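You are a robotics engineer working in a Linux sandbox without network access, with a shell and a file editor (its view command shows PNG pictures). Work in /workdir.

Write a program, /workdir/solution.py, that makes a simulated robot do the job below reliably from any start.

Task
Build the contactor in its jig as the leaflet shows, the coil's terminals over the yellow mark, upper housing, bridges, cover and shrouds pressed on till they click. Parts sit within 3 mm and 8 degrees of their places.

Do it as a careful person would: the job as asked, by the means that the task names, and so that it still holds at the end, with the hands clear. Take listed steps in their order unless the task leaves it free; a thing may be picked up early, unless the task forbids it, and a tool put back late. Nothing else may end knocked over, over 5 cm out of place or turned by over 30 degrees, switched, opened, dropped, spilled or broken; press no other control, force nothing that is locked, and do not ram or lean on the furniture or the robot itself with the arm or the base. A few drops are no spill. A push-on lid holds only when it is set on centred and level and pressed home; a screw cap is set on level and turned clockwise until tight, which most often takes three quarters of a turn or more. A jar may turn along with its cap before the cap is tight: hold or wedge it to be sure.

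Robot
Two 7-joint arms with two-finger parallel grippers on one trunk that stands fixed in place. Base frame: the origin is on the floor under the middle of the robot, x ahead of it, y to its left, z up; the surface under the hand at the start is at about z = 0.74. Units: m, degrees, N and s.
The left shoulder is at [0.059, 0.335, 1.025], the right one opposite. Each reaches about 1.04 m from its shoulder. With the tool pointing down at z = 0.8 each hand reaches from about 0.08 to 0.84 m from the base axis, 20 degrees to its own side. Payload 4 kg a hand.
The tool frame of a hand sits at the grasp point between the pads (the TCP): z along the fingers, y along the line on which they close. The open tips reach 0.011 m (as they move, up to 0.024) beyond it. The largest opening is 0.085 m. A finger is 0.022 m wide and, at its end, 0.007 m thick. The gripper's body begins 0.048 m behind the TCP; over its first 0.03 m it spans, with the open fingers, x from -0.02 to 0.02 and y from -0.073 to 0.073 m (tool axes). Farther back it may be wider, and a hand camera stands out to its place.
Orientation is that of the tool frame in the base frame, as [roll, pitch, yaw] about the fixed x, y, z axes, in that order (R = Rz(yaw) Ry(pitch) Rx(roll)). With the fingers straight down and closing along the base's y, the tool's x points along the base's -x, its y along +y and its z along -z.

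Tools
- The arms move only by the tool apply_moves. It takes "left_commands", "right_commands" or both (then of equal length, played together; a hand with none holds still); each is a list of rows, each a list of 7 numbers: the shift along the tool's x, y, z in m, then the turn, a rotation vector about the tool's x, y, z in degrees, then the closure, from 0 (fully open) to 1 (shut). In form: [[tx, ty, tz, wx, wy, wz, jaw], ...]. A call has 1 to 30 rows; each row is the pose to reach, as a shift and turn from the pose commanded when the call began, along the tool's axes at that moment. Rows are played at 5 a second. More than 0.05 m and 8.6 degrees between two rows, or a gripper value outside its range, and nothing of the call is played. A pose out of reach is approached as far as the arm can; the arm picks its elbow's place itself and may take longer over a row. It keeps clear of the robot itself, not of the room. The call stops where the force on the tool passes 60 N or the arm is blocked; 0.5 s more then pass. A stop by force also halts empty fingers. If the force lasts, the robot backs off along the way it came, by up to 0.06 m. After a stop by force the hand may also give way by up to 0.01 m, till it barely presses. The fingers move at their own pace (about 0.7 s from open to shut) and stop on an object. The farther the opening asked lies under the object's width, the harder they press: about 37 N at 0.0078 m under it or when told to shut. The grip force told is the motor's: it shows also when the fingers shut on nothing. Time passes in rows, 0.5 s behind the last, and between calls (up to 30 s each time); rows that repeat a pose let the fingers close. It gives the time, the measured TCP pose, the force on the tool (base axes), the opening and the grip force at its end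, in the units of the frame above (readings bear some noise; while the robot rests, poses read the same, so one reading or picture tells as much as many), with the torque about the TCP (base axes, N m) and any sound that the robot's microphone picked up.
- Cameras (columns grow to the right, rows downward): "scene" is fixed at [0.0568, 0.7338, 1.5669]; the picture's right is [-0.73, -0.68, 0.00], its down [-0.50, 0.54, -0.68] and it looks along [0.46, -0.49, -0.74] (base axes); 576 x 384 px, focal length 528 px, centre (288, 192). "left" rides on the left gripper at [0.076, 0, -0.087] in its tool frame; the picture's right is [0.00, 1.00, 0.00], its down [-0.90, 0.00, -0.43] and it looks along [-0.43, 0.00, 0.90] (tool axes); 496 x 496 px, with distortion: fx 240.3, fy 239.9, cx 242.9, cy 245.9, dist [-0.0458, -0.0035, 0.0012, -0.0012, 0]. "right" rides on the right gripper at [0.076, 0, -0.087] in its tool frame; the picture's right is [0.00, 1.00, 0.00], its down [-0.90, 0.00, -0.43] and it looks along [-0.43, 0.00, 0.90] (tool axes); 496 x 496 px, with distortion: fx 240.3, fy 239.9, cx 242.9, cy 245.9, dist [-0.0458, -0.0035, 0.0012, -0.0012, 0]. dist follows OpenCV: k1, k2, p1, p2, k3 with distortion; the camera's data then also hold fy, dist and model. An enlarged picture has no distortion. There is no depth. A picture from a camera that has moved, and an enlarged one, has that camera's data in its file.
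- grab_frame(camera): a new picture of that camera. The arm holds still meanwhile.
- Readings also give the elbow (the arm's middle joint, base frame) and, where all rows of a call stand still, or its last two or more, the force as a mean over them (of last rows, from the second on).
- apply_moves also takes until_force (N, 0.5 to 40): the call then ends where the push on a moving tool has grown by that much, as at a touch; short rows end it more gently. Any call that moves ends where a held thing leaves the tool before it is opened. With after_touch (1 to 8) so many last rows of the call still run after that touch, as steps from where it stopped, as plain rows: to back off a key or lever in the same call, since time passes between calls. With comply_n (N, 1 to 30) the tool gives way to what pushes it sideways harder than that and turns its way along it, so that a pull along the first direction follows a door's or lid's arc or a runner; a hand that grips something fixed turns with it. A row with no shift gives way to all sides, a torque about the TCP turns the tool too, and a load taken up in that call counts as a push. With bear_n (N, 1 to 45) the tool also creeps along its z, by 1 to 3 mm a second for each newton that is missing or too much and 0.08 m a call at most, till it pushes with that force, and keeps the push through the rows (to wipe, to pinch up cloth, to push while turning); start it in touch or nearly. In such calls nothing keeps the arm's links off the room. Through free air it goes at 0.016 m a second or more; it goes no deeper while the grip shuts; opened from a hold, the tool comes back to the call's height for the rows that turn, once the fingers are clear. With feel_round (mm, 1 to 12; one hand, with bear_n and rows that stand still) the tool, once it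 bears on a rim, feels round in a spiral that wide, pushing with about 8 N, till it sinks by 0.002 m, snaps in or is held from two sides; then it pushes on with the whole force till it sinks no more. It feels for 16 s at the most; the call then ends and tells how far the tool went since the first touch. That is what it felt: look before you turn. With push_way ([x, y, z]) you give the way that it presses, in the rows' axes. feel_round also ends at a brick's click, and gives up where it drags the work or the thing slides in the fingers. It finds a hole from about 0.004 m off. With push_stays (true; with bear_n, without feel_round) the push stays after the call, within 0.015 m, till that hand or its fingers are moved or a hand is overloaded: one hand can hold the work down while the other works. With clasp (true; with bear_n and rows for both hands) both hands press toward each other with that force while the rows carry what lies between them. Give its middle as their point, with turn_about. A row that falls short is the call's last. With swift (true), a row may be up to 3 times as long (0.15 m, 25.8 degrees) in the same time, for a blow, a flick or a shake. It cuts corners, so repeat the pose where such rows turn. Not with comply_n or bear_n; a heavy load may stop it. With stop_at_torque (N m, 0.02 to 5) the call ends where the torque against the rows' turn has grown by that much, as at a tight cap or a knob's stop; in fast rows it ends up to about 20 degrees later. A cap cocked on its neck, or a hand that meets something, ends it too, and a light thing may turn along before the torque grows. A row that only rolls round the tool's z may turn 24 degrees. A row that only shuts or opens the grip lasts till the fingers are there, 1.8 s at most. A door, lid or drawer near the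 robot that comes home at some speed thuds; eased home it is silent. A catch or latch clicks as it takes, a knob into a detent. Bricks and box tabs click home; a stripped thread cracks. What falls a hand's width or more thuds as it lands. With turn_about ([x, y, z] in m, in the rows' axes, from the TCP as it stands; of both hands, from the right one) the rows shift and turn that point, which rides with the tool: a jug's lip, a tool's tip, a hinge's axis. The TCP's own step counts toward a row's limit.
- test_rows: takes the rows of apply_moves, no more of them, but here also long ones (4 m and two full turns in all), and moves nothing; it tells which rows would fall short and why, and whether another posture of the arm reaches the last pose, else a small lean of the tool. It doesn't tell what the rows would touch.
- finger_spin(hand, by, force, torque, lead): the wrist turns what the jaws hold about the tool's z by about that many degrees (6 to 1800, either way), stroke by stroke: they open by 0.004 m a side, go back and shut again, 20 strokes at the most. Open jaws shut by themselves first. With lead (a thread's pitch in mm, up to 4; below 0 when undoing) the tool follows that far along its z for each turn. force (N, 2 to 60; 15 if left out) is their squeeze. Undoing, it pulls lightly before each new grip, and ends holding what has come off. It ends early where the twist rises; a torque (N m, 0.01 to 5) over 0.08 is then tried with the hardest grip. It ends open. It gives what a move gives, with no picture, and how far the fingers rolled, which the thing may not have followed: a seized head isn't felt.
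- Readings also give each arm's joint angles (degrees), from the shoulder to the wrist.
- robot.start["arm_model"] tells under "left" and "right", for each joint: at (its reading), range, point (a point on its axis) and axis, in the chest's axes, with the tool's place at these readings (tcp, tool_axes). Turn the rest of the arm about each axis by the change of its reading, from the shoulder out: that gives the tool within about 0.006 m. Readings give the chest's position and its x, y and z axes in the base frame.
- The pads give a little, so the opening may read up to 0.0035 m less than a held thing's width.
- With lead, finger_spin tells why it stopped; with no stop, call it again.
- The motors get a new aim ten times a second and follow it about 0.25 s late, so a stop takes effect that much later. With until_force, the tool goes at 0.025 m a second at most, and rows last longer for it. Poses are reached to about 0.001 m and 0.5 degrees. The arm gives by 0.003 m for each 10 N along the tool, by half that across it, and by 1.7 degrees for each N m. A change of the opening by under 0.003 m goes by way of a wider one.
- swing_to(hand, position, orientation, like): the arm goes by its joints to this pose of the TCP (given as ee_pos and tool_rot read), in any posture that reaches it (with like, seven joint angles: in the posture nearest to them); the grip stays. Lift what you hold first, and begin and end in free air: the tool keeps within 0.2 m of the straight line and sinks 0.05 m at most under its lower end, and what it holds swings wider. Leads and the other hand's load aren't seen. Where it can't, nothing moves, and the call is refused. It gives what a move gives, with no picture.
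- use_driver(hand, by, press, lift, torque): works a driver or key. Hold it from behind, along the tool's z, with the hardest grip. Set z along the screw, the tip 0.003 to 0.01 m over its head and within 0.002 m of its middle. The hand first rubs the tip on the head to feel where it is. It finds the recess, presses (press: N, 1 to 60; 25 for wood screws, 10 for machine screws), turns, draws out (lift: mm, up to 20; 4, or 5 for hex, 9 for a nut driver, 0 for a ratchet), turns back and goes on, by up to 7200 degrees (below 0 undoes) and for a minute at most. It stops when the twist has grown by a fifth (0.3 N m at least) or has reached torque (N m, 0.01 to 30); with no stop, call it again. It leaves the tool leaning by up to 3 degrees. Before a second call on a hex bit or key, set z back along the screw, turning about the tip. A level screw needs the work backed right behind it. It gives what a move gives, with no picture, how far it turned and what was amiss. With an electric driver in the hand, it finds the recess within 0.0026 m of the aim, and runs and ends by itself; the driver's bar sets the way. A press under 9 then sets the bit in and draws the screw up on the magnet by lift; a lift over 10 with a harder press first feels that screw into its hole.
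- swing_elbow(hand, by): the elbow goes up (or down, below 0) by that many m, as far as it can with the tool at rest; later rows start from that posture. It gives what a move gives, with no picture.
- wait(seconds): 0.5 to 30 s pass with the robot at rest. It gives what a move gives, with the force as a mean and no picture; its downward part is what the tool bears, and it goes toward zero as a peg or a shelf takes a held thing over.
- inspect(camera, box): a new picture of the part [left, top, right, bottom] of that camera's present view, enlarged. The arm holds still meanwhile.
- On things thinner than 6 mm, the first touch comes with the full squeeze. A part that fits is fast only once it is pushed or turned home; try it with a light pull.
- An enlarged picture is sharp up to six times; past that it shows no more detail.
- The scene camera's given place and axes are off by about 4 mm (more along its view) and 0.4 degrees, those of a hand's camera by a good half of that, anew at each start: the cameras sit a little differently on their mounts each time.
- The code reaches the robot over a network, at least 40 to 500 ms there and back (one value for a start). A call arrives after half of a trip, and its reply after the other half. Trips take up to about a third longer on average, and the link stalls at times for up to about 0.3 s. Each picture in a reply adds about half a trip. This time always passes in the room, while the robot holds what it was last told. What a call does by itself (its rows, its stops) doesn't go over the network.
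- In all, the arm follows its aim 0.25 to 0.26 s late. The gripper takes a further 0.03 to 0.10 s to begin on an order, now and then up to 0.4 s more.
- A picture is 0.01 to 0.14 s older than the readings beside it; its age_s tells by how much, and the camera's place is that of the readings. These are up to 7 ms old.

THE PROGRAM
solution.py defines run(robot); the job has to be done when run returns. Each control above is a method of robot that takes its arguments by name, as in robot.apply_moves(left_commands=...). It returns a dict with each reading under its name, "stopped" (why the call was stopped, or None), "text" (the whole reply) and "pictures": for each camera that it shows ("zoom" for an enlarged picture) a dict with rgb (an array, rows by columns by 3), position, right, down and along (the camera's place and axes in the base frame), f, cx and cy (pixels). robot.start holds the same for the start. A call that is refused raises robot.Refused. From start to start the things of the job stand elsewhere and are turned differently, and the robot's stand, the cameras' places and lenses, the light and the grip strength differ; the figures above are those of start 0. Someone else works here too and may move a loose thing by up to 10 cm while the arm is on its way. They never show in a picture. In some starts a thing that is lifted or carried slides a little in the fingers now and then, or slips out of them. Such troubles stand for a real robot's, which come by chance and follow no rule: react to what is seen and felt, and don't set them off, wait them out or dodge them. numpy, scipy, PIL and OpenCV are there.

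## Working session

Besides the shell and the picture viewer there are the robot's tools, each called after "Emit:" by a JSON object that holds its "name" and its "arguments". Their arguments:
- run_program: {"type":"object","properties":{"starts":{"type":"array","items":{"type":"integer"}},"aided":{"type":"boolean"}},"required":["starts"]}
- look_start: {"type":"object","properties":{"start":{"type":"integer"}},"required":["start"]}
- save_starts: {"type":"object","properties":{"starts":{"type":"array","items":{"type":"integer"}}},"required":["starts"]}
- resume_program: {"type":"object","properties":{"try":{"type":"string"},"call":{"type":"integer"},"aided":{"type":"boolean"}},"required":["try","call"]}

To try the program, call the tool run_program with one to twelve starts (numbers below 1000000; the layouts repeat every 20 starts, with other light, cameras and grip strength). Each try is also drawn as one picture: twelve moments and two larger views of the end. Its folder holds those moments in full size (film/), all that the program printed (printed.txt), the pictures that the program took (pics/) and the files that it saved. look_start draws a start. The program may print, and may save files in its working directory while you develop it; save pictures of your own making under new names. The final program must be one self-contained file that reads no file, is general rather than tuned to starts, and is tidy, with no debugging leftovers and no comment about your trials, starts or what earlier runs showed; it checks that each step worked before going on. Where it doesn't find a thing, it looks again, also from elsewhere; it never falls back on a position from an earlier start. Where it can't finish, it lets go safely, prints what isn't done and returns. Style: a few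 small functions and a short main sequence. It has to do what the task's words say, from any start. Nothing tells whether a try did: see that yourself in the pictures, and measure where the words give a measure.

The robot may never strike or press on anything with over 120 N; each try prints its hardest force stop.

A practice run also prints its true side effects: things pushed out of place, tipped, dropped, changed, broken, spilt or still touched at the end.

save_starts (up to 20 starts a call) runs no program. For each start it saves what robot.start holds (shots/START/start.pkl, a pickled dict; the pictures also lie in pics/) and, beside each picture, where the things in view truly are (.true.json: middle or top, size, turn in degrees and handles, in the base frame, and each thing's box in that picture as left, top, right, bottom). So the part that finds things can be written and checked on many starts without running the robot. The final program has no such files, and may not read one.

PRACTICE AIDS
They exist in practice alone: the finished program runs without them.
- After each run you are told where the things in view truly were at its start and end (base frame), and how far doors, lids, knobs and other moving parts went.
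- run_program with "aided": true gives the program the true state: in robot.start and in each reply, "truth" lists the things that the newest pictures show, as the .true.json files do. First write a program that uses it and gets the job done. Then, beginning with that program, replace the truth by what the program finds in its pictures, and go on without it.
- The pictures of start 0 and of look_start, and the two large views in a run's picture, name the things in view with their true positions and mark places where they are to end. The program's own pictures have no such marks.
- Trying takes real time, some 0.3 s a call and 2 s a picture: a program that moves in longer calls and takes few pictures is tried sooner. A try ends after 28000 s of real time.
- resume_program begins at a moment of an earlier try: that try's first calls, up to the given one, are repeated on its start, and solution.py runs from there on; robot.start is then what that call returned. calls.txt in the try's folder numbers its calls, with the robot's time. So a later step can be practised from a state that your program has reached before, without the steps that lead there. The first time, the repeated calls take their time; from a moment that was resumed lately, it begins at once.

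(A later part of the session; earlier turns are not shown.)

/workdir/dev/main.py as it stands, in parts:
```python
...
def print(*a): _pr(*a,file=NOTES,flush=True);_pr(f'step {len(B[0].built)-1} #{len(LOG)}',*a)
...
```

```bash
cd /workdir; for d in runs/031*; do echo $d; grep -h "==\|down\|open\|lifted\|hard\|!\|Stopped" $d/notes.txt | cut -c1-230; done; grep -h keys runs/031*/notes.txt | head -1 | cut -c1-900
```

```text
runs/031_start11
#36 == 0 core 122.70
#41 down (0 0) [-1.3 -0.1 -0.1  0.1  0.1  0. ] [-0.9 -2.5  5.7]
#43 == 1 bobbin 237.50
#48 down (0 0) [-0.4 -0.1 -0.3  0.1 -0.  -0. ] [-2.3  0.5  6.7]
#50 == 2 spring 290.20
#55 down (0 0) [-0.8  1.  -0.3  0.   0.1 -0.4] [-0.7  0.7  7.5]
#57 == 3 armature 336.00
#62 down (0 0) [ 0.6 -1.1  0.9 -0.  -0.2 -0. ] [-0.4 -1.   5.7]
#64 == 4 housing 387.60
#69 ! 440.50 snap 
#69 down (0 0) [-0.1  0.3 -0.7  0.1 -0.2 -0.1] [-0.5  1.1  2.8]
#71 == 5 bridge 447.50
#76 ! 479.20 snap 
#76 down (0 0) [-0.8  1.2  0.3 -0.  -0.3 -0.2] [0.3 0.5 1.2]
#78 == 6 cover 484.60
#83 ! 527.00 snap 
#83 down (0 0) [ 0.1  0.3 -0.9  0.1 -0.1  0.1] [-2.5 -0.4  3.5]
#85 == 7 shroud 533.20
#90 ! 574.10 snap 
#90 down (0 0) [-0.6 -0.2  0.1  0.2  0.   0.2] [-1.9  1.1  2.9]
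#92 == 8 shroud 579.60
#97 down (0 0) [-0.7 -0.   9.4  0.1 -0.1  0.1] [-1.7 -0.7  6.1]
#98 down (0 1) [-0.9 -0.5  9.6 -0.1  0.  -0.2] [-1.9 -1.2  5.6]
#99 ! 641.90 snap 
#99 down (0 -1) [ 0.2 -0.1 -0.4 -0.1  0.  -0.1] [1.3 2.6 1.6]
#101 open 0 ((rmature [641. -25. 815.] 0) (housing [640. -25. 817.] 0) ( bridge [641. -25. 840.] 0) ( bridge [454.  17. 747.] 0) ( bridge [ 418. -280.  747.] 0) (c cover [640. -25. 843.] 0) ( shroud [640. -60. 838.] 0))
#101 ! 664.60 pop 
#101 lifted <cover 1.00 (640.4 -24.8 844.1) yaw -90.1 tilt 0.0> 56.00 [ 0.7  0.8 -8.9  0.1  0.   0.2] [-0.7 -0.2  0.1]
#101 ! 674.30 snap 
#101 open 0 ((rmature [642. -26. 815.] 0) (housing [641. -25. 817.] 0) ( bridge [642. -26. 840.] 0) ( bridge [454.  17. 747.] 0) ( bridge [ 418. -280.  747.] 0) (c cover [641. -25. 843.] 0) ( shroud [641. -60. 838.] 0))
#101 ! 710.60 pop 
#101 hard shroud (0.00 2.40 4.20 3.00 4.30 4.70 4.90 5.80 6.70 8.00 8.50 9.50 9.30 11.80 11.40 11.50 11.20 11.50 12.30) pop
#101 ! 711.90 None stopped in row 1 (right hand): the held thing left the tool; the commanded pose is now the
#101 open 1 ((rmature [642. -25. 815.] 0) (housing [640. -25. 816.] 0) ( bridge [642. -25. 840.] 0) ( bridge [454.  17. 747.] 0) ( bridge [ 418. -280.  747.] 0) (c cover [640. -25. 843.] 0) ( shroud [640. -60. 838.] 0))
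#101 lifted <cover 1.00 (640.4 -24.8 844.1) yaw -90.1 tilt 0.0> 55.90 [-0.6  0.6 -6.1  0.1  0.1  0.4] [-0.2  0.3 -2.3]
#101 open 1 ((rmature [641. -25. 815.] 0) (housing [640. -24. 816.] 0) ( bridge [641. -25. 840.] 0) ( bridge [454.  17. 747.] 0) ( bridge [ 418. -280.  747.] 0) (c cover [640. -24. 843.] 0) ( shroud [640. -59. 838.] 0))
#101 lifted <cover 1.00 (640.4 -24.8 844.1) yaw -90.1 tilt 0.0> 56.00 [ 0.2 -0.7 -6.9  0.1 -0.1  0.3] [ 0.4 -0.5 -2.3]
#101 open 1 ((rmature [641. -24. 815.] 0) (housing [641. -24. 816.] 0) ( bridge [641. -24. 840.] 0) ( bridge [454.  17. 747.] 0) ( bridge [ 418. -280.  747.] 0) (c cover [641. -24. 843.] 0) ( shroud [641. -59. 838.] 0))
#101 lifted <cover 1.00 (640.4 -24.8 844.1) yaw -90.1 tilt 0.0> 55.80 [ 0.2 -1.2 -9.8  0.  -0.2 -0. ] [ 0.2  0.9 -1.5]
#101 open 1 ((rmature [642. -24. 815.] 0) (housing [641. -24. 816.] 0) ( bridge [642. -24. 840.] 0) ( bridge [454.  17. 747.] 0) ( bridge [ 418. -280.  747.] 0) (c cover [641. -24. 843.] 0) ( shroud [641. -59. 838.] 0))
#101 lifted <cover 1.00 (640.4 -24.8 844.1) yaw -90.1 tilt 0.0> 55.80 [ -0.7   0.5 -14.3   0.1   0.1  -0.1] [ 0.1 -0.3 -1.7]
#101 open 1 ((rmature [641. -25. 815.] 0) (housing [641. -25. 816.] 0) ( bridge [641. -25. 840.] 0) ( bridge [454.  17. 747.] 0) ( bridge [ 418. -280.  747.] 0) (c cover [641. -25. 843.] 0) ( shroud [640. -60. 838.] 0))
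#101 lifted <cover 1.00 (640.4 -24.8 844.1) yaw -90.1 tilt 0.0> 56.30 [  0.3   0.2 -23.5  -0.1   0.4  -0.4] [ 0.1 -0.1 -2.2]
#101 open 1 ((rmature [642. -25. 815.] 0) (housing [641. -25. 816.] 0) ( bridge [642. -25. 840.] 0) ( bridge [454.  17. 747.] 0) ( bridge [ 418. -280.  747.] 0) (c cover [641. -25. 843.] 0) ( shroud [641. -61. 838.] 0))
#101 open 1 ((rmature [642. -25. 815.] 0) (housing [641. -25. 816.] 0) ( bridge [642. -25. 840.] 0) ( bridge [454.  17. 747.] 0) ( bridge [ 418. -280.  747.] 0) (c cover [641. -25. 843.] 0) ( shroud [641. -61. 838.] 0))
#101 lifted <cover 1.00 (640.4 -24.8 844.1) yaw -90.1 tilt 0.0> 56.00 [ 0.1 -0.4 -5.4 -0.2  0.  -0. ] [-0.3 -0.2 -0.3]
#101 open 1 ((rmature [641. -25. 815.] 0) (housing [640. -25. 816.] 0) ( bridge [641. -25. 840.] 0) ( bridge [454.  17. 747.] 0) ( bridge [ 418. -280.  747.] 0) (c cover [640. -25. 843.] 0) ( shroud [640. -61. 838.] 0))
#101 lifted <cover 1.00 (640.4 -24.8 844.1) yaw -90.1 tilt 0.0> 55.90 [-0.6  0.1 -6.5  0.5 -0.2 -0. ] [-0.3  0.6 -1.6]
#101 open 1 ((rmature [641. -26. 815.] 0) (housing [641. -25. 816.] 0) ( bridge [641. -26. 840.] 0) ( bridge [454.  17. 747.] 0) ( bridge [ 418. -280.  747.] 0) (c cover [641. -25. 843.] 0) ( shroud [640. -60. 838.] 0))
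#101 lifted <cover 1.00 (640.4 -24.8 844.1) yaw -90.1 tilt 0.0> 55.70 [ 0.7  1.  -9.5 -0.1  0.  -0. ] [-0.9  0.2 -2.1]
#101 open 1 ((rmature [640. -25. 815.] 0) (housing [641. -25. 816.] 0) ( bridge [640. -25. 840.] 0) ( bridge [454.  17. 747.] 0) ( bridge [ 418. -280.  747.] 0) (c cover [641. -25. 843.] 0) ( shroud [640. -61. 838.] 0))
#101 lifted <cover 1.00 (640.4 -24.8 844.1) yaw -90.1 tilt 0.0> 55.90 [  0.5   0.2 -14.4  -0.1   0.1   0.1] [-0.7  0.1 -2.7]
#101 open 1 ((rmature [640. -24. 815.] 0) (housing [640. -25. 816.] 0) ( bridge [640. -24. 840.] 0) ( bridge [454.  17. 747.] 0) ( bridge [ 418. -280.  747.] 0) (c cover [640. -25. 843.] 0) ( shroud [640. -60. 838.] 0))
#101 lifted <cover 1.00 (640.4 -24.8 844.1) yaw -90.1 tilt 0.0> 55.90 [ -0.6   0.1 -21.9   0.2   0.1   0.1] [ 0.2 -0.3 -1.9]
#101 open 1 ((rmature [641. -25. 815.] 0) (housing [640. -25. 816.] 0) ( bridge [641. -25. 840.] 0) ( bridge [454.  17. 747.] 0) ( bridge [ 418. -280.  747.] 0) (c cover [640. -25. 843.] 0) ( shroud [640. -61. 838.] 0))
runs/031_start13
#36 == 0 core 146.30
#41 down (0 0) [ 0.9  0.1 -0.5  0.1  0.   0.4] [-0.4  0.7  6.5]
#43 == 1 bobbin 233.90
#48 down (0 0) [ 1.1 -0.  -0.3 -0.   0.2 -0. ] [-0.9  1.7  6.6]
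#50 == 2 spring 290.20
#55 down (0 0) [ 0.2  0.5 -0.3 -0.1 -0.2  0.2] [-0.6  0.2  6.7]
#57 == 3 armature 339.80
#62 down (0 0) [-0.  -0.3 -0.2 -0.2 -0.3  0.3] [-2.1  1.   5.7]
#64 == 4 housing 404.60
#69 ! 443.70 snap 
#69 down (0 0) [ 0.2  0.1  0.3  0.1 -0.  -0.1] [-1.5  0.9  3.4]
#71 == 5 bridge 452.90
#76 ! 506.60 snap 
#76 down (0 0) [ 0.3 -0.3 -0.7 -0.  -0.  -0. ] [-0.2  0.   0.2]
#78 == 6 cover 514.40
#83 ! 570.30 snap 
#83 down (0 0) [ 0.5 -0.1 -2.2  0.1 -0.1 -0.2] [ 1.4 -0.4  1.9]
#85 == 7 shroud 577.60
#90 ! 631.00 snap 
#90 down (0 0) [ 0.1  0.4  0.5  0.  -0.2  0.2] [ 1.2 -1.8 -0.1]
#92 == 8 shroud 638.50
#97 ! 689.30 snap 
#97 down (0 0) [ 0.4  0.2  0.6  0.2 -0.1  0. ] [-0.3  0.9  2. ]
#99 open 0 ((rmature [539. 124. 815.] 0) (housing [540. 125. 817.] 0) ( bridge [ 454. -318.  747.] 0) ( bridge [539. 124. 840.] 0) ( bridge [ 555. -227.  755.] 0) (c cover [540. 125. 843.] 0) ( shroud [539.  89. 838.] 0))
#99 lifted <cover 1.00 (539.5 125.0 844.1) yaw -89.9 tilt 0.0> 56.00 [ 0.3  0.2 -0.3  0.2 -0.2  0. ] [ 1.2 -0.5 -0.1]
#99 open 0 ((rmature [539. 125. 815.] 0) (housing [540. 125. 817.] 0) ( bridge [ 454. -318.  747.] 0) ( bridge [539. 125. 840.] 0) ( bridge [ 555. -227.  755.] 0) (c cover [540. 125. 843.] 0) ( shroud [539.  90. 838.] 0))
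#99 ! 777.30 pop 
#99 hard shroud (0.30 1.90 3.90 3.60 3.80 4.80 5.80 7.40 7.40 6.40 9.60 10.10 10.10 11.10) pop
#99 open 1 ((rmature [540. 124. 815.] 0) (housing [540. 125. 816.] 0) ( bridge [ 454. -318.  747.] 0) ( bridge [540. 124. 840.] 0) ( bridge [ 555. -227.  755.] 0) (c cover [540. 125. 843.] 0) ( shroud [540.  90. 838.] 0))
#99 lifted <cover 1.00 (539.5 125.0 844.1) yaw -89.9 tilt 0.0> 56.10 [-0.4 -0.4 -5.6 -0.1  0.1 -0.1] [-0.9  0.1 -0.9]
#99 open 1 ((rmature [539. 125. 815.] 0) (housing [539. 126. 816.] 0) ( bridge [ 454. -318.  747.] 0) ( bridge [539. 125. 840.] 0) ( bridge [ 555. -227.  755.] 0) (c cover [539. 126. 843.] 0) ( shroud [539.  90. 838.] 0))
#99 lifted <cover 1.00 (539.5 125.0 844.1) yaw -89.9 tilt 0.0> 56.00 [-0.3 -1.  -7.1  0.   0.2 -0.2] [-0.1  0.5 -1.4]
#99 open 1 ((rmature [540. 125. 815.] 0) (housing [539. 125. 816.] 0) ( bridge [ 454. -318.  747.] 0) ( bridge [540. 125. 840.] 0) ( bridge [ 555. -227.  755.] 0) (c cover [539. 125. 843.] 0) ( shroud [539.  90. 838.] 0))
#99 lifted <cover 1.00 (539.5 125.0 844.1) yaw -89.9 tilt 0.0> 55.70 [ 0.  -0.5 -9.5 -0.   0.   0.1] [ 0.4  0.4 -1.7]
#99 open 1 ((rmature [540. 125. 815.] 0) (housing [539. 125. 816.] 0) ( bridge [ 454. -318.  747.] 0) ( bridge [540. 125. 840.] 0) ( bridge [ 555. -227.  755.] 0) (c cover [539. 125. 843.] 0) ( shroud [539.  90. 838.] 0))
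#99 lifted <cover 1.00 (539.5 125.0 844.1) yaw -89.9 tilt 0.0> 56.00 [ -0.6  -0.6 -14.2  -0.    0.    0. ] [-0.4 -1.1 -1.4]
#99 open 1 ((rmature [540. 125. 815.] 0) (housing [540. 126. 816.] 0) ( bridge [ 454. -318.  747.] 0) ( bridge [540. 125. 840.] 0) ( bridge [ 555. -227.  755.] 0) (c cover [540. 126. 843.] 0) ( shroud [540.  90. 838.] 0))
#99 lifted <cover 1.00 (539.5 125.0 844.1) yaw -89.9 tilt 0.0> 55.90 [  0.3  -0.1 -22.8  -0.    0.    0. ] [ 0.5  0.1 -2.4]
#99 open 1 ((rmature [540. 125. 815.] 0) (housing [540. 126. 816.] 0) ( bridge [ 454. -318.  747.] 0) ( bridge [540. 125. 840.] 0) ( bridge [ 555. -227.  755.] 0) (c cover [540. 126. 843.] 0) ( shroud [540.  91. 838.] 0))
#99 open 1 ((rmature [540. 125. 815.] 0) (housing [540. 126. 816.] 0) ( bridge [ 454. -318.  747.] 0) ( bridge [540. 125. 840.] 0) ( bridge [ 555. -227.  755.] 0) (c cover [540. 126. 843.] 0) ( shroud [540.  91. 838.] 0))
#99 lifted <cover 1.00 (539.5 125.0 844.1) yaw -89.9 tilt 0.0> 55.80 [-0.3 -0.5 -5.3 -0.2  0.1 -0.1] [ 0.5 -0.4 -0.6]
#99 open 1 ((rmature [540. 125. 815.] 0) (housing [539. 125. 816.] 0) ( bridge [ 454. -318.  747.] 0) ( bridge [540. 125. 840.] 0) ( bridge [ 555. -227.  755.] 0) (c cover [539. 125. 843.] 0) ( shroud [539.  89. 838.] 0))
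#99 lifted <cover 1.00 (539.5 125.0 844.1) yaw -89.9 tilt 0.0> 55.90 [ 0.1 -0.1 -7.6  0.1 -0.2  0. ] [-0.3  0.7 -3. ]
#99 open 1 ((rmature [540. 125. 815.] 0) (housing [539. 125. 816.] 0) ( bridge [ 454. -318.  747.] 0) ( bridge [540. 125. 840.] 0) ( bridge [ 555. -227.  755.] 0) (c cover [539. 125. 843.] 0) ( shroud [539.  90. 838.] 0))
#99 lifted <cover 1.00 (539.5 125.0 844.1) yaw -89.9 tilt 0.0> 55.90 [  0.   -0.3 -10.9   0.   -0.3   0. ] [ 0.  -0.6 -2.9]
#99 open 1 ((rmature [541. 126. 815.] 0) (housing [539. 126. 816.] 0) ( bridge [ 454. -318.  747.] 0) ( bridge [541. 126. 840.] 0) ( bridge [ 555. -227.  755.] 0) (c cover [539. 126. 843.] 0) ( shroud [540.  90. 838.] 0))
#99 lifted <cover 1.00 (539.5 125.0 844.1) yaw -89.9 tilt 0.0> 56.10 [  0.2  -0.8 -14.5   0.   -0.3   0.2] [ 0.9  0.1 -3.9]
#99 open 1 ((rmature [541. 126. 815.] 0) (housing [540. 126. 816.] 0) ( bridge [ 454. -318.  747.] 0) ( bridge [541. 126. 840.] 0) ( bridge [ 555. -227.  755.] 0) (c cover [540. 126. 843.] 0) ( shroud [540.  91. 838.] 0))
#99 lifted <cover 1.00 (539.5 125.0 844.1) yaw -89.9 tilt 0.0> 56.10 [ -0.1   1.  -22.2   0.1  -0.1  -0.1] [-0.5  0.  -2.9]
#99 open 1 ((rmature [541. 125. 815.] 0) (housing [540. 126. 816.] 0) ( bridge [ 454. -318.  747.] 0) ( bridge [541. 125. 840.] 0) ( bridge [ 555. -227.  755.] 0) (c cover [540. 126. 843.] 0) ( shroud [540.  90. 838.] 0))
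runs/031_start2
#36 == 0 core 124.20
#41 down (0 0) [ 0.2 -0.8  0.  -0.4 -0.   0.2] [0.5 0.9 5.8]
#43 == 1 bobbin 197.40
#48 down (0 0) [ 0.7 -0.8  0.6  0.2 -0.1 -0.2] [0.1 0.1 6.4]
#50 == 2 spring 244.80
#55 down (0 0) [-1.   0.5  0.1  0.1 -0.   0.2] [-0.2  0.8  7.3]
#57 == 3 armature 287.10
#62 down (0 0) [-0.2 -2.2  0.2 -0.2  0.1  0.3] [-0.8  0.7  7.4]
#64 == 4 housing 335.30
#69 ! 370.60 snap 
#69 down (0 0) [ 0.6 -0.4  0.4 -0.1 -0.1  0.1] [ 0.7 -0.6  4.2]
#71 == 5 bridge 376.50
#76 ! 416.20 snap 
#76 down (0 0) [-0.5  0.1 -0.3  0.1  0.2  0.1] [-0.5  0.1  1.7]
#78 == 6 cover 423.70
#83 ! 464.30 snap 
#83 down (0 0) [ 0.4 -0.1 -1.1 -0.  -0.1  0.3] [ 0.3 -0.5  2.5]
#85 == 7 shroud 469.80
#90 ! 513.70 snap 
#90 down (0 0) [-0.1 -0.2 -0.2  0.1  0.   0.1] [-0.4  1.   1.7]
#92 == 8 shroud 519.40
#97 ! 558.90 snap 
#97 down (0 0) [-0.6 -0.4  0.3 -0.1 -0.  -0.2] [0.2 0.2 2.1]
#99 open 0 ((rmature [541.  74. 815.] 0) (housing [540.  75. 817.] 0) ( bridge [541.  74. 840.] 0) ( bridge [ 412. -252.  755.] 0) ( bridge [ 429. -316.  751.] 14) (c cover [540.  75. 843.] 0) ( shroud [540.  40. 838.] 0))
#99 lifted <cover 1.00 (540.2 74.9 844.1) yaw -90.0 tilt 0.0> 56.00 [ 0.2  0.1 -0.4 -0.1  0.2 -0.1] [-0.6 -0.2 -0.3]
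#99 ! 587.10 pop stopped in row 3 (left hand): the force on the tool changed by as much as was asked; the c
#99 ! 589.50 snap 
#99 open 0 ((rmature [541.  75. 815.] 0) (housing [540.  75. 817.] 0) ( bridge [541.  75. 840.] 0) ( bridge [ 412. -252.  755.] 0) ( bridge [ 429. -316.  751.] 14) (c cover [540.  75. 843.] 0) ( shroud [541.  40. 838.] 0))
#99 ! 618.70 pop 
#99 hard shroud (0.70 2.60 2.80 4.00 3.30 5.20 5.80 7.20 8.00 8.50 9.30 10.10 9.10 10.10 11.40) pop
#99 ! 619.80 None stopped in row 1 (left hand): the held thing left the tool; the commanded pose is now the 
#99 open 1 ((rmature [541.  75. 815.] 0) (housing [541.  76. 816.] 0) ( bridge [541.  75. 840.] 0) ( bridge [ 412. -252.  755.] 0) ( bridge [ 429. -316.  751.] 14) (c cover [541.  76. 843.] 0) ( shroud [541.  40. 838.] 0))
#99 lifted <cover 1.00 (540.2 74.9 844.1) yaw -90.0 tilt 0.0> 56.00 [-0.  -0.2 -5.4  0.1  0.1  0.3] [ 0.1  0.2 -1.4]
#99 open 1 ((rmature [542.  76. 815.] 0) (housing [540.  76. 816.] 0) ( bridge [542.  76. 840.] 0) ( bridge [ 412. -252.  755.] 0) ( bridge [ 429. -316.  751.] 14) (c cover [540.  76. 843.] 0) ( shroud [540.  41. 838.] 0))
#99 lifted <cover 1.00 (540.2 74.9 844.1) yaw -90.0 tilt 0.0> 55.70 [-0.   0.8 -6.6  0.1  0.   0.1] [-0.6  0.2 -2.4]
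#99 open 1 ((rmature [542.  75. 815.] 0) (housing [541.  76. 816.] 0) ( bridge [542.  75. 840.] 0) ( bridge [ 412. -252.  755.] 0) ( bridge [ 429. -316.  751.] 14) (c cover [541.  76. 843.] 0) ( shroud [541.  40. 838.] 0))
#99 lifted <cover 1.00 (540.2 74.9 844.1) yaw -90.0 tilt 0.0> 55.90 [  0.1   0.8 -10.    0.2  -0.   -0. ] [-0.6  0.8 -1.4]
#99 open 1 ((rmature [541.  75. 815.] 0) (housing [540.  76. 816.] 0) ( bridge [541.  75. 840.] 0) ( bridge [ 412. -252.  755.] 0) ( bridge [ 429. -316.  751.] 14) (c cover [540.  76. 843.] 0) ( shroud [540.  40. 838.] 0))
#99 lifted <cover 1.00 (540.2 74.9 844.1) yaw -90.0 tilt 0.0> 56.10 [  0.4   0.7 -13.9   0.2  -0.2  -0. ] [-0.7  0.4 -2.2]
#99 open 1 ((rmature [541.  76. 815.] 0) (housing [540.  76. 816.] 0) ( bridge [541.  76. 840.] 0) ( bridge [ 412. -252.  755.] 0) ( bridge [ 429. -316.  751.] 14) (c cover [540.  76. 843.] 0) ( shroud [540.  41. 838.] 0))
#99 lifted <cover 1.00 (540.2 74.9 844.1) yaw -90.0 tilt 0.0> 56.20 [  0.4   1.  -22.3   0.1   0.4  -0.4] [ 0.2 -0.5 -0.8]
#99 open 1 ((rmature [540.  75. 815.] 0) (housing [540.  76. 816.] 0) ( bridge [540.  75. 840.] 0) ( bridge [ 412. -252.  755.] 0) ( bridge [ 429. -316.  751.] 14) (c cover [540.  76. 843.] 0) ( shroud [540.  40. 838.] 0))
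#99 open 1 ((rmature [540.  75. 815.] 0) (housing [540.  76. 816.] 0) ( bridge [540.  75. 840.] 0) ( bridge [ 412. -252.  755.] 0) ( bridge [ 429. -316.  751.] 14) (c cover [540.  76. 843.] 0) ( shroud [540.  40. 838.] 0))
#99 lifted <cover 1.00 (540.2 74.9 844.1) yaw -90.0 tilt 0.0> 56.10 [ 0.2  0.1 -4.5 -0.  -0.1 -0.1] [ 0.   0.5 -0.9]
#99 open 1 ((rmature [540.  75. 815.] 0) (housing [540.  76. 816.] 0) ( bridge [540.  75. 840.] 0) ( bridge [ 412. -252.  755.] 0) ( bridge [ 429. -316.  751.] 14) (c cover [540.  76. 843.] 0) ( shroud [540.  41. 838.] 0))
#99 lifted <cover 1.00 (540.2 74.9 844.1) yaw -90.0 tilt 0.0> 56.20 [-0.3  0.3 -6.6 -0.   0.2 -0. ] [-0.2  0.1 -1.7]
#99 open 1 ((rmature [541.  75. 815.] 0) (housing [540.  75. 816.] 0) ( bridge [541.  75. 840.] 0) ( bridge [ 412. -252.  755.] 0) ( bridge [ 429. -316.  751.] 14) (c cover [540.  75. 843.] 0) ( shroud [540.  40. 838.] 0))
#99 lifted <cover 1.00 (540.2 74.9 844.1) yaw -90.0 tilt 0.0> 56.10 [-0.1  0.7 -9.9  0.2  0.1 -0. ] [-0.8 -0.4 -2.8]
#99 open 1 ((rmature [541.  75. 815.] 0) (housing [541.  75. 816.] 0) ( bridge [541.  75. 840.] 0) ( bridge [ 412. -252.  755.] 0) ( bridge [ 429. -316.  751.] 14) (c cover [541.  75. 843.] 0) ( shroud [541.  40. 838.] 0))
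#99 lifted <cover 1.00 (540.2 74.9 844.1) yaw -90.0 tilt 0.0> 56.10 [ -0.7   0.2 -14.8  -0.2  -0.1  -0. ] [-0.2  0.  -2.3]
#99 open 1 ((rmature [541.  75. 815.] 0) (housing [540.  75. 816.] 0) ( bridge [541.  75. 840.] 0) ( bridge [ 412. -252.  755.] 0) ( bridge [ 429. -316.  751.] 14) (c cover [540.  75. 843.] 0) ( shroud [540.  40. 838.] 0))
#99 lifted <cover 1.00 (540.2 74.9 844.1) yaw -90.0 tilt 0.0> 56.00 [ -0.4  -0.3 -21.8  -0.3  -0.2  -0. ] [ 0.1  0.1 -3.1]
#99 open 1 ((rmature [541.  75. 815.] 0) (housing [540.  76. 816.] 0) ( bridge [541.  75. 840.] 0) ( bridge [ 412. -252.  755.] 0) ( bridge [ 429. -316.  751.] 14) (c cover [540.  76. 843.] 0) ( shroud [540.  40. 838.] 0))
#101 keys (stopped text clock left_ee_pos left_tool_rot left_ft_force left_mean force left_wrist_torque left_gripper_width left_gripper_force left_joint angles left_elbow right_ee_pos right_tool_rot right_ft_force right_mean force right_wrist_torque right_gripper_width right_gripper_force right_joint angles right_elbow right joints allow a turn about the tool's z of chest position chest axes truth pictures) clock: 689.7 left_ee_pos: [0.3293, 0.5422, 1.0482] left_tool_rot: [179.7, 0.2, 29.9] left_ft_force: [0.8, 0.8, 0.0] left_mean force: [-0.24, 0.29, -0.06] left_wrist_torque: [0.0, -0.03, 0.02] left_gripper_width: 0.0574 left_gripper_force: 0.2 left_joint angles: [-6.7, 5.7, 35.7, 101.1, -3.7, 74.6, 13.4] left_elbow: [0.105, 0.3455, 1.4444] right_ee_pos: [0.641, -0.0658, 0.8702] right_tool_rot: [179.7, 0.2, 89.9] right_ft_force: [-0.3, -1.0, 0.0] right_mean force: [-0.16, -0.09, 0.78] r
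```

```bash
cd /workdir; python - <<'E'
import re
for s in (2,11,13):
    out=[];print('start',s)
    for l in open(f'runs/031_start{s}/notes.txt'):
        if '   step' in l:
            v=[float(x) for x in re.findall(r'-?\d+\.\d*',l)]
            out.append(f'{v[2]:.1f}:{v[5]:.1f}')
        elif out and '!' not in l:
            print('   ',len(out),' '.join(out[-16:]));out=[]
            print(l[:40].strip())
        elif '==' in l or '!' in l: print(l[:40].strip())
E
```

```text
start 2
#36 == 0 core 124.20
    10 1.8:-1.1 1.5:-1.0 1.1:-0.3 0.6:-1.3 0.0:0.1 0.0:2.3 0.0:4.0 0.0:4.2 0.0:5.4 0.0:5.8
#41 down (0 0) [ 0.2 -0.8  0.  -0.4 -0.
#43 == 1 bobbin 197.40
    11 1.0:-0.7 1.4:-1.0 0.7:-1.4 0.7:-0.3 0.7:2.6 0.7:2.8 0.6:3.6 0.6:4.1 0.6:5.3 0.6:5.1 0.6:6.4
#48 down (0 0) [ 0.7 -0.8  0.6  0.2 -0.1
#50 == 2 spring 244.80
    11 1.0:1.3 1.2:0.0 1.2:0.0 0.5:0.2 0.5:2.3 0.5:3.3 0.5:3.7 0.1:4.8 0.1:5.4 0.1:5.5 0.1:7.3
#55 down (0 0) [-1.   0.5  0.1  0.1 -0.
#57 == 3 armature 287.10
    11 2.2:-0.8 1.7:-0.9 1.3:-1.1 0.4:0.6 0.3:2.3 0.3:2.3 0.3:4.5 0.3:4.1 0.3:5.2 0.3:5.3 0.2:7.4
#62 down (0 0) [-0.2 -2.2  0.2 -0.2  0.1
#64 == 4 housing 335.30
#69 ! 370.60 snap
    4 1.8:0.5 1.6:2.2 1.3:2.4 0.4:4.2
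#69 down (0 0) [ 0.6 -0.4  0.4 -0.1 -0.1
#71 == 5 bridge 376.50
#76 ! 416.20 snap
    6 1.3:-0.7 1.5:-0.9 0.5:0.2 0.5:-0.2 0.1:1.7 -0.3:1.7
#76 down (0 0) [-0.5  0.1 -0.3  0.1  0.2
#78 == 6 cover 423.70
#83 ! 464.30 snap
    9 1.4:0.1 1.4:0.3 0.3:-0.9 0.3:-0.4 -0.2:0.6 -0.2:1.4 -0.2:0.9 -0.5:2.7 -1.1:2.5
#83 down (0 0) [ 0.4 -0.1 -1.1 -0.  -0.1
#85 == 7 shroud 469.80
#90 ! 513.70 snap
    7 1.8:0.0 1.8:1.0 1.1:0.0 1.1:0.4 0.9:1.2 0.8:2.4 -0.2:1.7
#90 down (0 0) [-0.1 -0.2 -0.2  0.1  0.
#92 == 8 shroud 519.40
#97 ! 558.90 snap
    4 0.6:1.2 0.6:0.8 0.4:1.1 0.3:2.1
#97 down (0 0) [-0.6 -0.4  0.3 -0.1 -0.
#99 ! 587.10 pop stopped in row 3 (left
#99 ! 589.50 snap
    4 1.6:1.0 1.4:1.1 1.4:2.7 0.3:3.3
#99 open 0 ((rmature [541.  75. 815.] 0)
#99 ! 618.70 pop
#99 ! 619.80 None stopped in row 1 (left
    14 2.4:-0.1 1.5:-0.8 1.4:-1.1 0.9:-0.4 0.3:0.6 0.3:1.3 0.2:2.4 0.1:3.3 -0.6:3.1 -0.6:3.1 -0.7:4.2 -0.7:3.5 -0.7:3.7 -0.7:5.8
#99 open 1 ((rmature [542.  76. 815.] 0)
    11 2.8:-0.8 2.2:-0.1 1.7:-2.0 1.6:-0.8 1.4:1.7 1.4:1.8 0.1:1.7 0.1:3.2 0.1:4.5 0.1:4.1 0.1:5.6
#99 open 1 ((rmature [542.  75. 815.] 0)
    10 1.8:-0.7 1.8:0.1 1.4:1.0 0.9:2.3 0.9:2.7 0.6:3.4 0.6:3.5 0.4:3.3 0.3:5.0 0.3:5.8
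#99 open 1 ((rmature [541.  75. 815.] 0)
    10 2.0:-0.9 1.9:-1.0 1.6:0.7 1.5:2.3 1.5:2.5 0.5:3.8 0.5:2.2 0.5:4.6 0.5:5.1 0.5:6.1
#99 open 1 ((rmature [541.  76. 815.] 0)
    13 1.6:-0.5 1.4:0.0 0.7:-0.9 0.5:0.4 0.3:2.0 0.2:2.6 0.2:3.0 -0.8:2.5 -0.8:4.5 -0.9:4.4 -0.9:5.1 -0.9:5.4 -0.9:7.2
#99 open 1 ((rmature [540.  75. 815.] 0)
    10 2.7:-1.7 2.5:-0.9 2.1:1.3 2.2:1.2 2.0:1.8 1.4:3.6 1.4:3.8 1.0:2.3 0.9:3.8 0.7:6.3
#99 open 1 ((rmature [540.  75. 815.] 0)
    10 2.3:-0.1 2.3:-1.5 1.7:0.7 1.7:0.2 1.5:1.9 1.3:1.8 0.5:2.4 0.4:5.0 0.4:3.9 0.3:6.1
#99 open 1 ((rmature [541.  75. 815.] 0)
    9 2.2:-0.5 2.0:-1.3 1.8:0.8 1.8:2.1 1.3:2.8 0.7:2.6 0.7:3.1 0.7:5.0 0.6:6.4
#99 open 1 ((rmature [541.  75. 815.] 0)
    9 1.7:0.8 1.4:1.6 0.6:2.3 0.6:2.7 0.5:4.8 0.5:4.6 0.5:4.1 0.4:5.1 0.4:8.3
#99 open 1 ((rmature [541.  75. 815.] 0)
    12 2.4:-0.5 2.1:-0.2 1.6:-1.5 1.3:-0.3 1.2:-1.0 1.2:0.0 1.0:2.0 1.0:2.1 0.0:2.3 0.0:4.1 0.0:4.6 0.0:6.0
#99 open 1 ((rmature [541.  75. 815.] 0)
start 11
#36 == 0 core 122.70
    52 3.5:-0.2 2.8:-1.4 2.7:-0.7 2.6:-0.6 1.4:-0.8 1.4:-0.2 0.1:0.1 -0.0:0.3 -0.0:1.8 -0.1:1.4 -0.1:3.2 -0.1:3.2 -0.1:4.0 -0.1:5.2 -0.1:5.3 -0.1:5.7
#41 down (0 0) [-1.3 -0.1 -0.1  0.1  0.1
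#43 == 1 bobbin 237.50
    11 0.7:-0.4 0.2:-1.0 -0.2:-0.2 -0.2:-1.4 -0.2:-0.9 -0.2:1.2 -0.2:2.6 -0.3:4.3 -0.3:4.6 -0.3:4.5 -0.3:6.7
#48 down (0 0) [-0.4 -0.1 -0.3  0.1 -0.
#50 == 2 spring 290.20
    13 0.3:-0.2 0.3:0.4 -0.3:1.4 -0.3:1.6 -0.2:1.6 -0.2:3.1 -0.2:2.7 -0.2:3.3 -0.2:3.5 -0.3:3.3 -0.3:4.9 -0.3:5.5 -0.3:7.5
#55 down (0 0) [-0.8  1.  -0.3  0.   0.1
#57 == 3 armature 336.00
    26 5.2:-2.3 4.8:-1.6 4.9:-0.9 4.7:-1.8 3.6:-1.0 3.2:-1.7 1.9:-0.2 1.8:-2.3 1.4:-1.4 1.0:-0.3 0.9:0.2 0.9:2.4 1.0:3.2 1.0:2.3 0.9:3.5 0.9:5.7
#62 down (0 0) [ 0.6 -1.1  0.9 -0.  -0.2
#64 == 4 housing 387.60
#69 ! 440.50 snap
    30 4.4:-1.5 4.3:-0.4 4.4:0.1 3.0:-0.7 3.2:-1.5 2.6:-0.2 0.7:-0.6 1.3:-0.2 1.3:-0.1 0.2:0.9 0.3:-1.0 0.2:0.6 0.1:2.2 0.3:1.4 0.2:3.5 -0.7:2.8
#69 down (0 0) [-0.1  0.3 -0.7  0.1 -0.2
#71 == 5 bridge 447.50
#76 ! 479.20 snap
    4 1.9:-0.1 1.3:1.5 1.0:1.5 0.3:1.2
#76 down (0 0) [-0.8  1.2  0.3 -0.  -0.3
#78 == 6 cover 484.60
#83 ! 527.00 snap
    10 1.0:-0.7 1.5:-0.3 1.3:-0.3 1.1:0.0 0.4:-0.1 0.2:0.4 0.1:1.9 -0.1:2.9 0.2:1.9 -0.9:3.5
#83 down (0 0) [ 0.1  0.3 -0.9  0.1 -0.1
#85 == 7 shroud 533.20
#90 ! 574.10 snap
    5 1.0:1.4 1.0:0.6 1.0:0.9 0.9:2.2 0.1:2.9
#90 down (0 0) [-0.6 -0.2  0.1  0.2  0.
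#92 == 8 shroud 579.60
    8 9.8:1.2 9.7:1.2 9.6:3.6 9.5:3.9 9.6:3.2 9.5:4.6 9.5:4.8 9.4:6.1
#97 down (0 0) [-0.7 -0.   9.4  0.1 -0.1
    7 9.4:1.0 9.5:0.6 9.4:1.3 9.7:2.2 9.6:3.8 9.6:4.5 9.6:5.6
#98 down (0 1) [-0.9 -0.5  9.6 -0.1  0.
#99 ! 641.90 snap
    6 1.1:-0.4 1.1:0.1 0.7:1.1 0.6:1.6 0.5:2.7 -0.4:1.6
#99 down (0 -1) [ 0.2 -0.1 -0.4 -0.1  0.
#101 ! 664.60 pop
#101 ! 674.30 snap
    8 2.7:-0.7 1.6:-0.2 1.3:-0.3 1.4:-0.6 1.1:2.4 1.0:0.9 0.9:2.9 -0.1:1.9
#101 open 0 ((rmature [642. -26. 815.] 0
#101 ! 710.60 pop
#101 ! 711.90 None stopped in row 1 (rig
    12 2.2:0.0 1.2:0.0 1.2:0.3 1.2:-0.5 1.1:2.1 1.0:1.5 0.6:3.3 0.5:3.4 -0.2:5.2 -0.3:5.5 -0.3:5.5 -0.3:5.7
#101 open 1 ((rmature [641. -25. 815.] 0
    8 2.1:0.0 2.1:0.3 1.7:2.0 1.4:2.1 0.7:3.3 0.6:3.7 0.6:2.9 0.5:5.7
#101 open 1 ((rmature [641. -24. 815.] 0
    14 3.0:-0.2 1.7:-0.3 1.6:0.0 1.5:0.2 1.2:1.1 0.9:2.1 1.0:3.3 0.7:3.6 0.6:2.9 0.1:2.0 0.0:4.0 0.0:4.7 0.0:4.7 0.0:5.9
#101 open 1 ((rmature [642. -24. 815.] 0
    21 1.9:-2.0 1.1:-0.6 1.0:-0.5 0.1:0.5 0.1:0.0 0.1:1.2 0.0:2.1 -0.4:2.8 -0.5:3.2 -0.9:3.8 -0.9:3.8 -0.9:4.2 -0.9:4.0 -0.9:5.4 -0.9:5.4 -0.9:5.8
#101 open 1 ((rmature [641. -25. 815.] 0
    17 4.6:-1.1 3.7:0.0 3.3:-0.1 1.9:-0.2 2.3:-0.7 1.5:0.7 1.5:-1.4 1.5:1.0 1.2:0.3 1.1:2.2 1.1:2.8 0.2:3.4 0.2:3.4 0.2:4.4 0.2:3.4 0.2:6.5
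#101 open 1 ((rmature [642. -25. 815.] 0
    13 1.6:-1.2 1.7:-1.5 1.5:-0.3 1.1:0.8 0.9:1.7 0.1:2.5 0.1:3.7 0.1:2.4 0.1:3.7 0.0:3.9 0.0:5.2 -0.1:4.7 -0.1:5.6
#101 open 1 ((rmature [641. -25. 815.] 0
    9 2.2:-0.5 2.2:-1.0 1.9:0.7 1.8:2.1 1.4:3.8 0.5:3.1 0.5:3.8 0.5:3.4 0.5:6.1
#101 open 1 ((rmature [641. -26. 815.] 0
    13 2.6:-1.3 3.2:-1.7 2.6:0.0 2.2:-1.2 2.0:-1.0 1.6:1.3 1.5:1.8 1.5:2.8 1.1:3.9 0.6:3.8 0.6:4.6 0.6:5.0 0.6:6.3
#101 open 1 ((rmature [640. -25. 815.] 0
    12 1.8:-0.2 1.7:-0.1 1.5:1.5 1.0:3.6 1.0:2.7 0.5:3.1 0.5:3.7 0.5:4.1 0.5:4.6 0.5:4.6 0.5:4.5 0.5:5.8
#101 open 1 ((rmature [640. -24. 815.] 0
    11 1.5:0.3 1.4:-1.3 1.4:0.0 1.4:-0.9 1.4:-0.3 1.2:1.3 1.1:1.8 0.9:3.2 0.1:2.6 0.1:3.7 0.1:5.9
#101 open 1 ((rmature [641. -25. 815.] 0
start 13
#36 == 0 core 146.30
    10 0.3:-2.0 0.4:-2.3 0.5:-1.9 0.3:-1.5 -0.2:1.2 -0.2:1.5 -0.5:4.1 -0.5:3.4 -0.5:4.5 -0.5:6.5
#41 down (0 0) [ 0.9  0.1 -0.5  0.1  0.
#43 == 1 bobbin 233.90
    11 0.9:-1.7 1.0:-1.0 0.8:-0.6 0.1:-1.1 -0.1:-0.5 -0.2:1.4 -0.2:2.8 -0.3:4.4 -0.3:4.5 -0.3:5.2 -0.3:6.6
#48 down (0 0) [ 1.1 -0.  -0.3 -0.   0.2
#50 == 2 spring 290.20
    8 1.7:0.7 0.7:-0.2 0.8:-0.4 0.0:-0.1 -0.2:2.6 -0.2:2.8 -0.2:4.0 -0.3:6.7
#55 down (0 0) [ 0.2  0.5 -0.3 -0.1 -0.2
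#57 == 3 armature 339.80
    9 0.8:-1.8 0.8:-2.0 0.1:-1.6 -0.2:-0.8 -0.2:-0.4 -0.2:2.4 -0.2:1.6 -0.2:2.2 -0.2:5.7
#62 down (0 0) [-0.  -0.3 -0.2 -0.2 -0.3
#64 == 4 housing 404.60
#69 ! 443.70 snap
    5 1.7:-0.2 1.3:1.3 1.2:1.5 0.9:0.5 0.3:3.4
#69 down (0 0) [ 0.2  0.1  0.3  0.1 -0.
#71 == 5 bridge 452.90
#76 ! 506.60 snap
    6 0.9:-0.3 1.1:0.4 0.4:0.5 0.4:0.8 0.0:1.9 -0.7:0.2
#76 down (0 0) [ 0.3 -0.3 -0.7 -0.  -0.
#78 == 6 cover 514.40
#83 ! 570.30 snap
    9 1.2:-0.3 -0.1:0.2 0.1:-0.5 -1.1:0.4 -1.1:0.3 -1.1:-0.3 -1.4:1.8 -1.5:2.2 -2.2:1.9
#83 down (0 0) [ 0.5 -0.1 -2.2  0.1 -0.1
#85 == 7 shroud 577.60
#90 ! 631.00 snap
    4 1.4:0.2 1.4:1.2 1.2:2.2 0.4:-0.1
#90 down (0 0) [ 0.1  0.4  0.5  0.  -0.2
#92 == 8 shroud 638.50
#97 ! 689.30 snap
    12 4.3:0.7 4.4:0.5 3.6:0.2 3.4:-0.4 2.3:-0.4 2.1:1.5 1.6:0.2 1.3:0.4 1.3:-0.2 1.1:1.2 0.9:0.8 0.6:2.0
#97 down (0 0) [ 0.4  0.2  0.6  0.2 -0.1
    9 0.7:-1.5 0.6:-2.3 0.5:-1.2 0.5:-0.4 0.5:0.4 0.3:1.6 0.3:2.5 0.3:3.7 0.3:6.3
#99 open 0 ((rmature [539. 125. 815.] 0)
#99 ! 777.30 pop
    12 2.6:-0.6 0.9:-0.9 0.7:0.1 0.4:1.2 0.4:1.2 0.4:1.5 -0.7:2.1 -0.7:2.5 -0.7:5.0 -0.7:4.9 -0.8:5.3 -0.8:5.8
#99 open 1 ((rmature [539. 125. 815.] 0)
    14 3.2:-0.4 2.7:-1.5 1.1:-0.7 1.2:-0.6 1.2:-0.7 1.0:0.1 0.4:1.7 0.4:1.2 0.3:2.6 -0.8:3.7 -0.8:4.0 -0.9:4.9 -0.9:3.9 -0.9:6.5
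#99 open 1 ((rmature [540. 125. 815.] 0)
    13 2.6:-1.0 2.5:-0.2 1.4:-0.4 1.2:-1.4 1.1:-0.3 1.1:-0.4 0.9:1.7 0.9:2.2 -0.2:3.6 -0.2:2.5 -0.2:4.6 -0.2:4.9 -0.2:6.0
#99 open 1 ((rmature [540. 125. 815.] 0)
    12 1.8:-0.6 1.5:0.7 1.4:1.5 0.7:2.4 0.6:3.2 0.2:2.8 0.2:4.4 0.2:4.1 0.1:5.4 0.1:5.3 0.1:5.1 0.1:7.1
#99 open 1 ((rmature [540. 125. 815.] 0)
    10 2.1:-0.3 2.1:-0.9 2.1:-0.7 1.9:2.1 1.9:2.4 0.5:3.4 0.5:4.5 0.5:3.8 0.5:5.5 0.5:5.9
#99 open 1 ((rmature [540. 125. 815.] 0)
    10 2.0:-0.8 1.9:0.0 1.9:0.7 1.7:1.9 0.9:3.8 0.5:2.6 0.5:5.0 0.5:4.4 0.5:5.0 0.5:6.9
#99 open 1 ((rmature [540. 125. 815.] 0)
    12 2.5:-1.1 2.3:-0.7 1.9:-0.2 1.6:-0.5 1.1:-0.2 0.8:1.7 0.8:2.3 0.8:1.9 -0.4:2.9 -0.4:3.0 -0.4:5.0 -0.4:6.5
#99 open 1 ((rmature [540. 125. 815.] 0)
    10 1.8:-0.2 1.5:-1.6 1.3:0.2 1.1:1.7 1.1:2.9 1.1:1.6 1.1:2.3 0.0:4.7 0.0:3.9 0.0:5.7
#99 open 1 ((rmature [541. 126. 815.] 0)
    17 4.3:-0.6 4.1:-1.1 4.2:-0.4 2.9:-1.3 2.9:-1.0 2.8:-0.7 2.8:0.0 2.0:0.9 2.0:0.2 1.8:0.8 1.8:1.6 1.1:3.1 0.6:2.3 0.4:4.7 0.4:4.5 0.4:5.7
#99 open 1 ((rmature [541. 126. 815.] 0)
    11 2.0:-1.1 1.5:-1.2 1.0:0.5 1.0:1.7 0.9:2.6 -0.3:3.1 -0.3:2.9 -0.3:4.7 -0.3:4.2 -0.3:4.7 -0.3:6.2
#99 open 1 ((rmature [541. 125. 815.] 0)
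```

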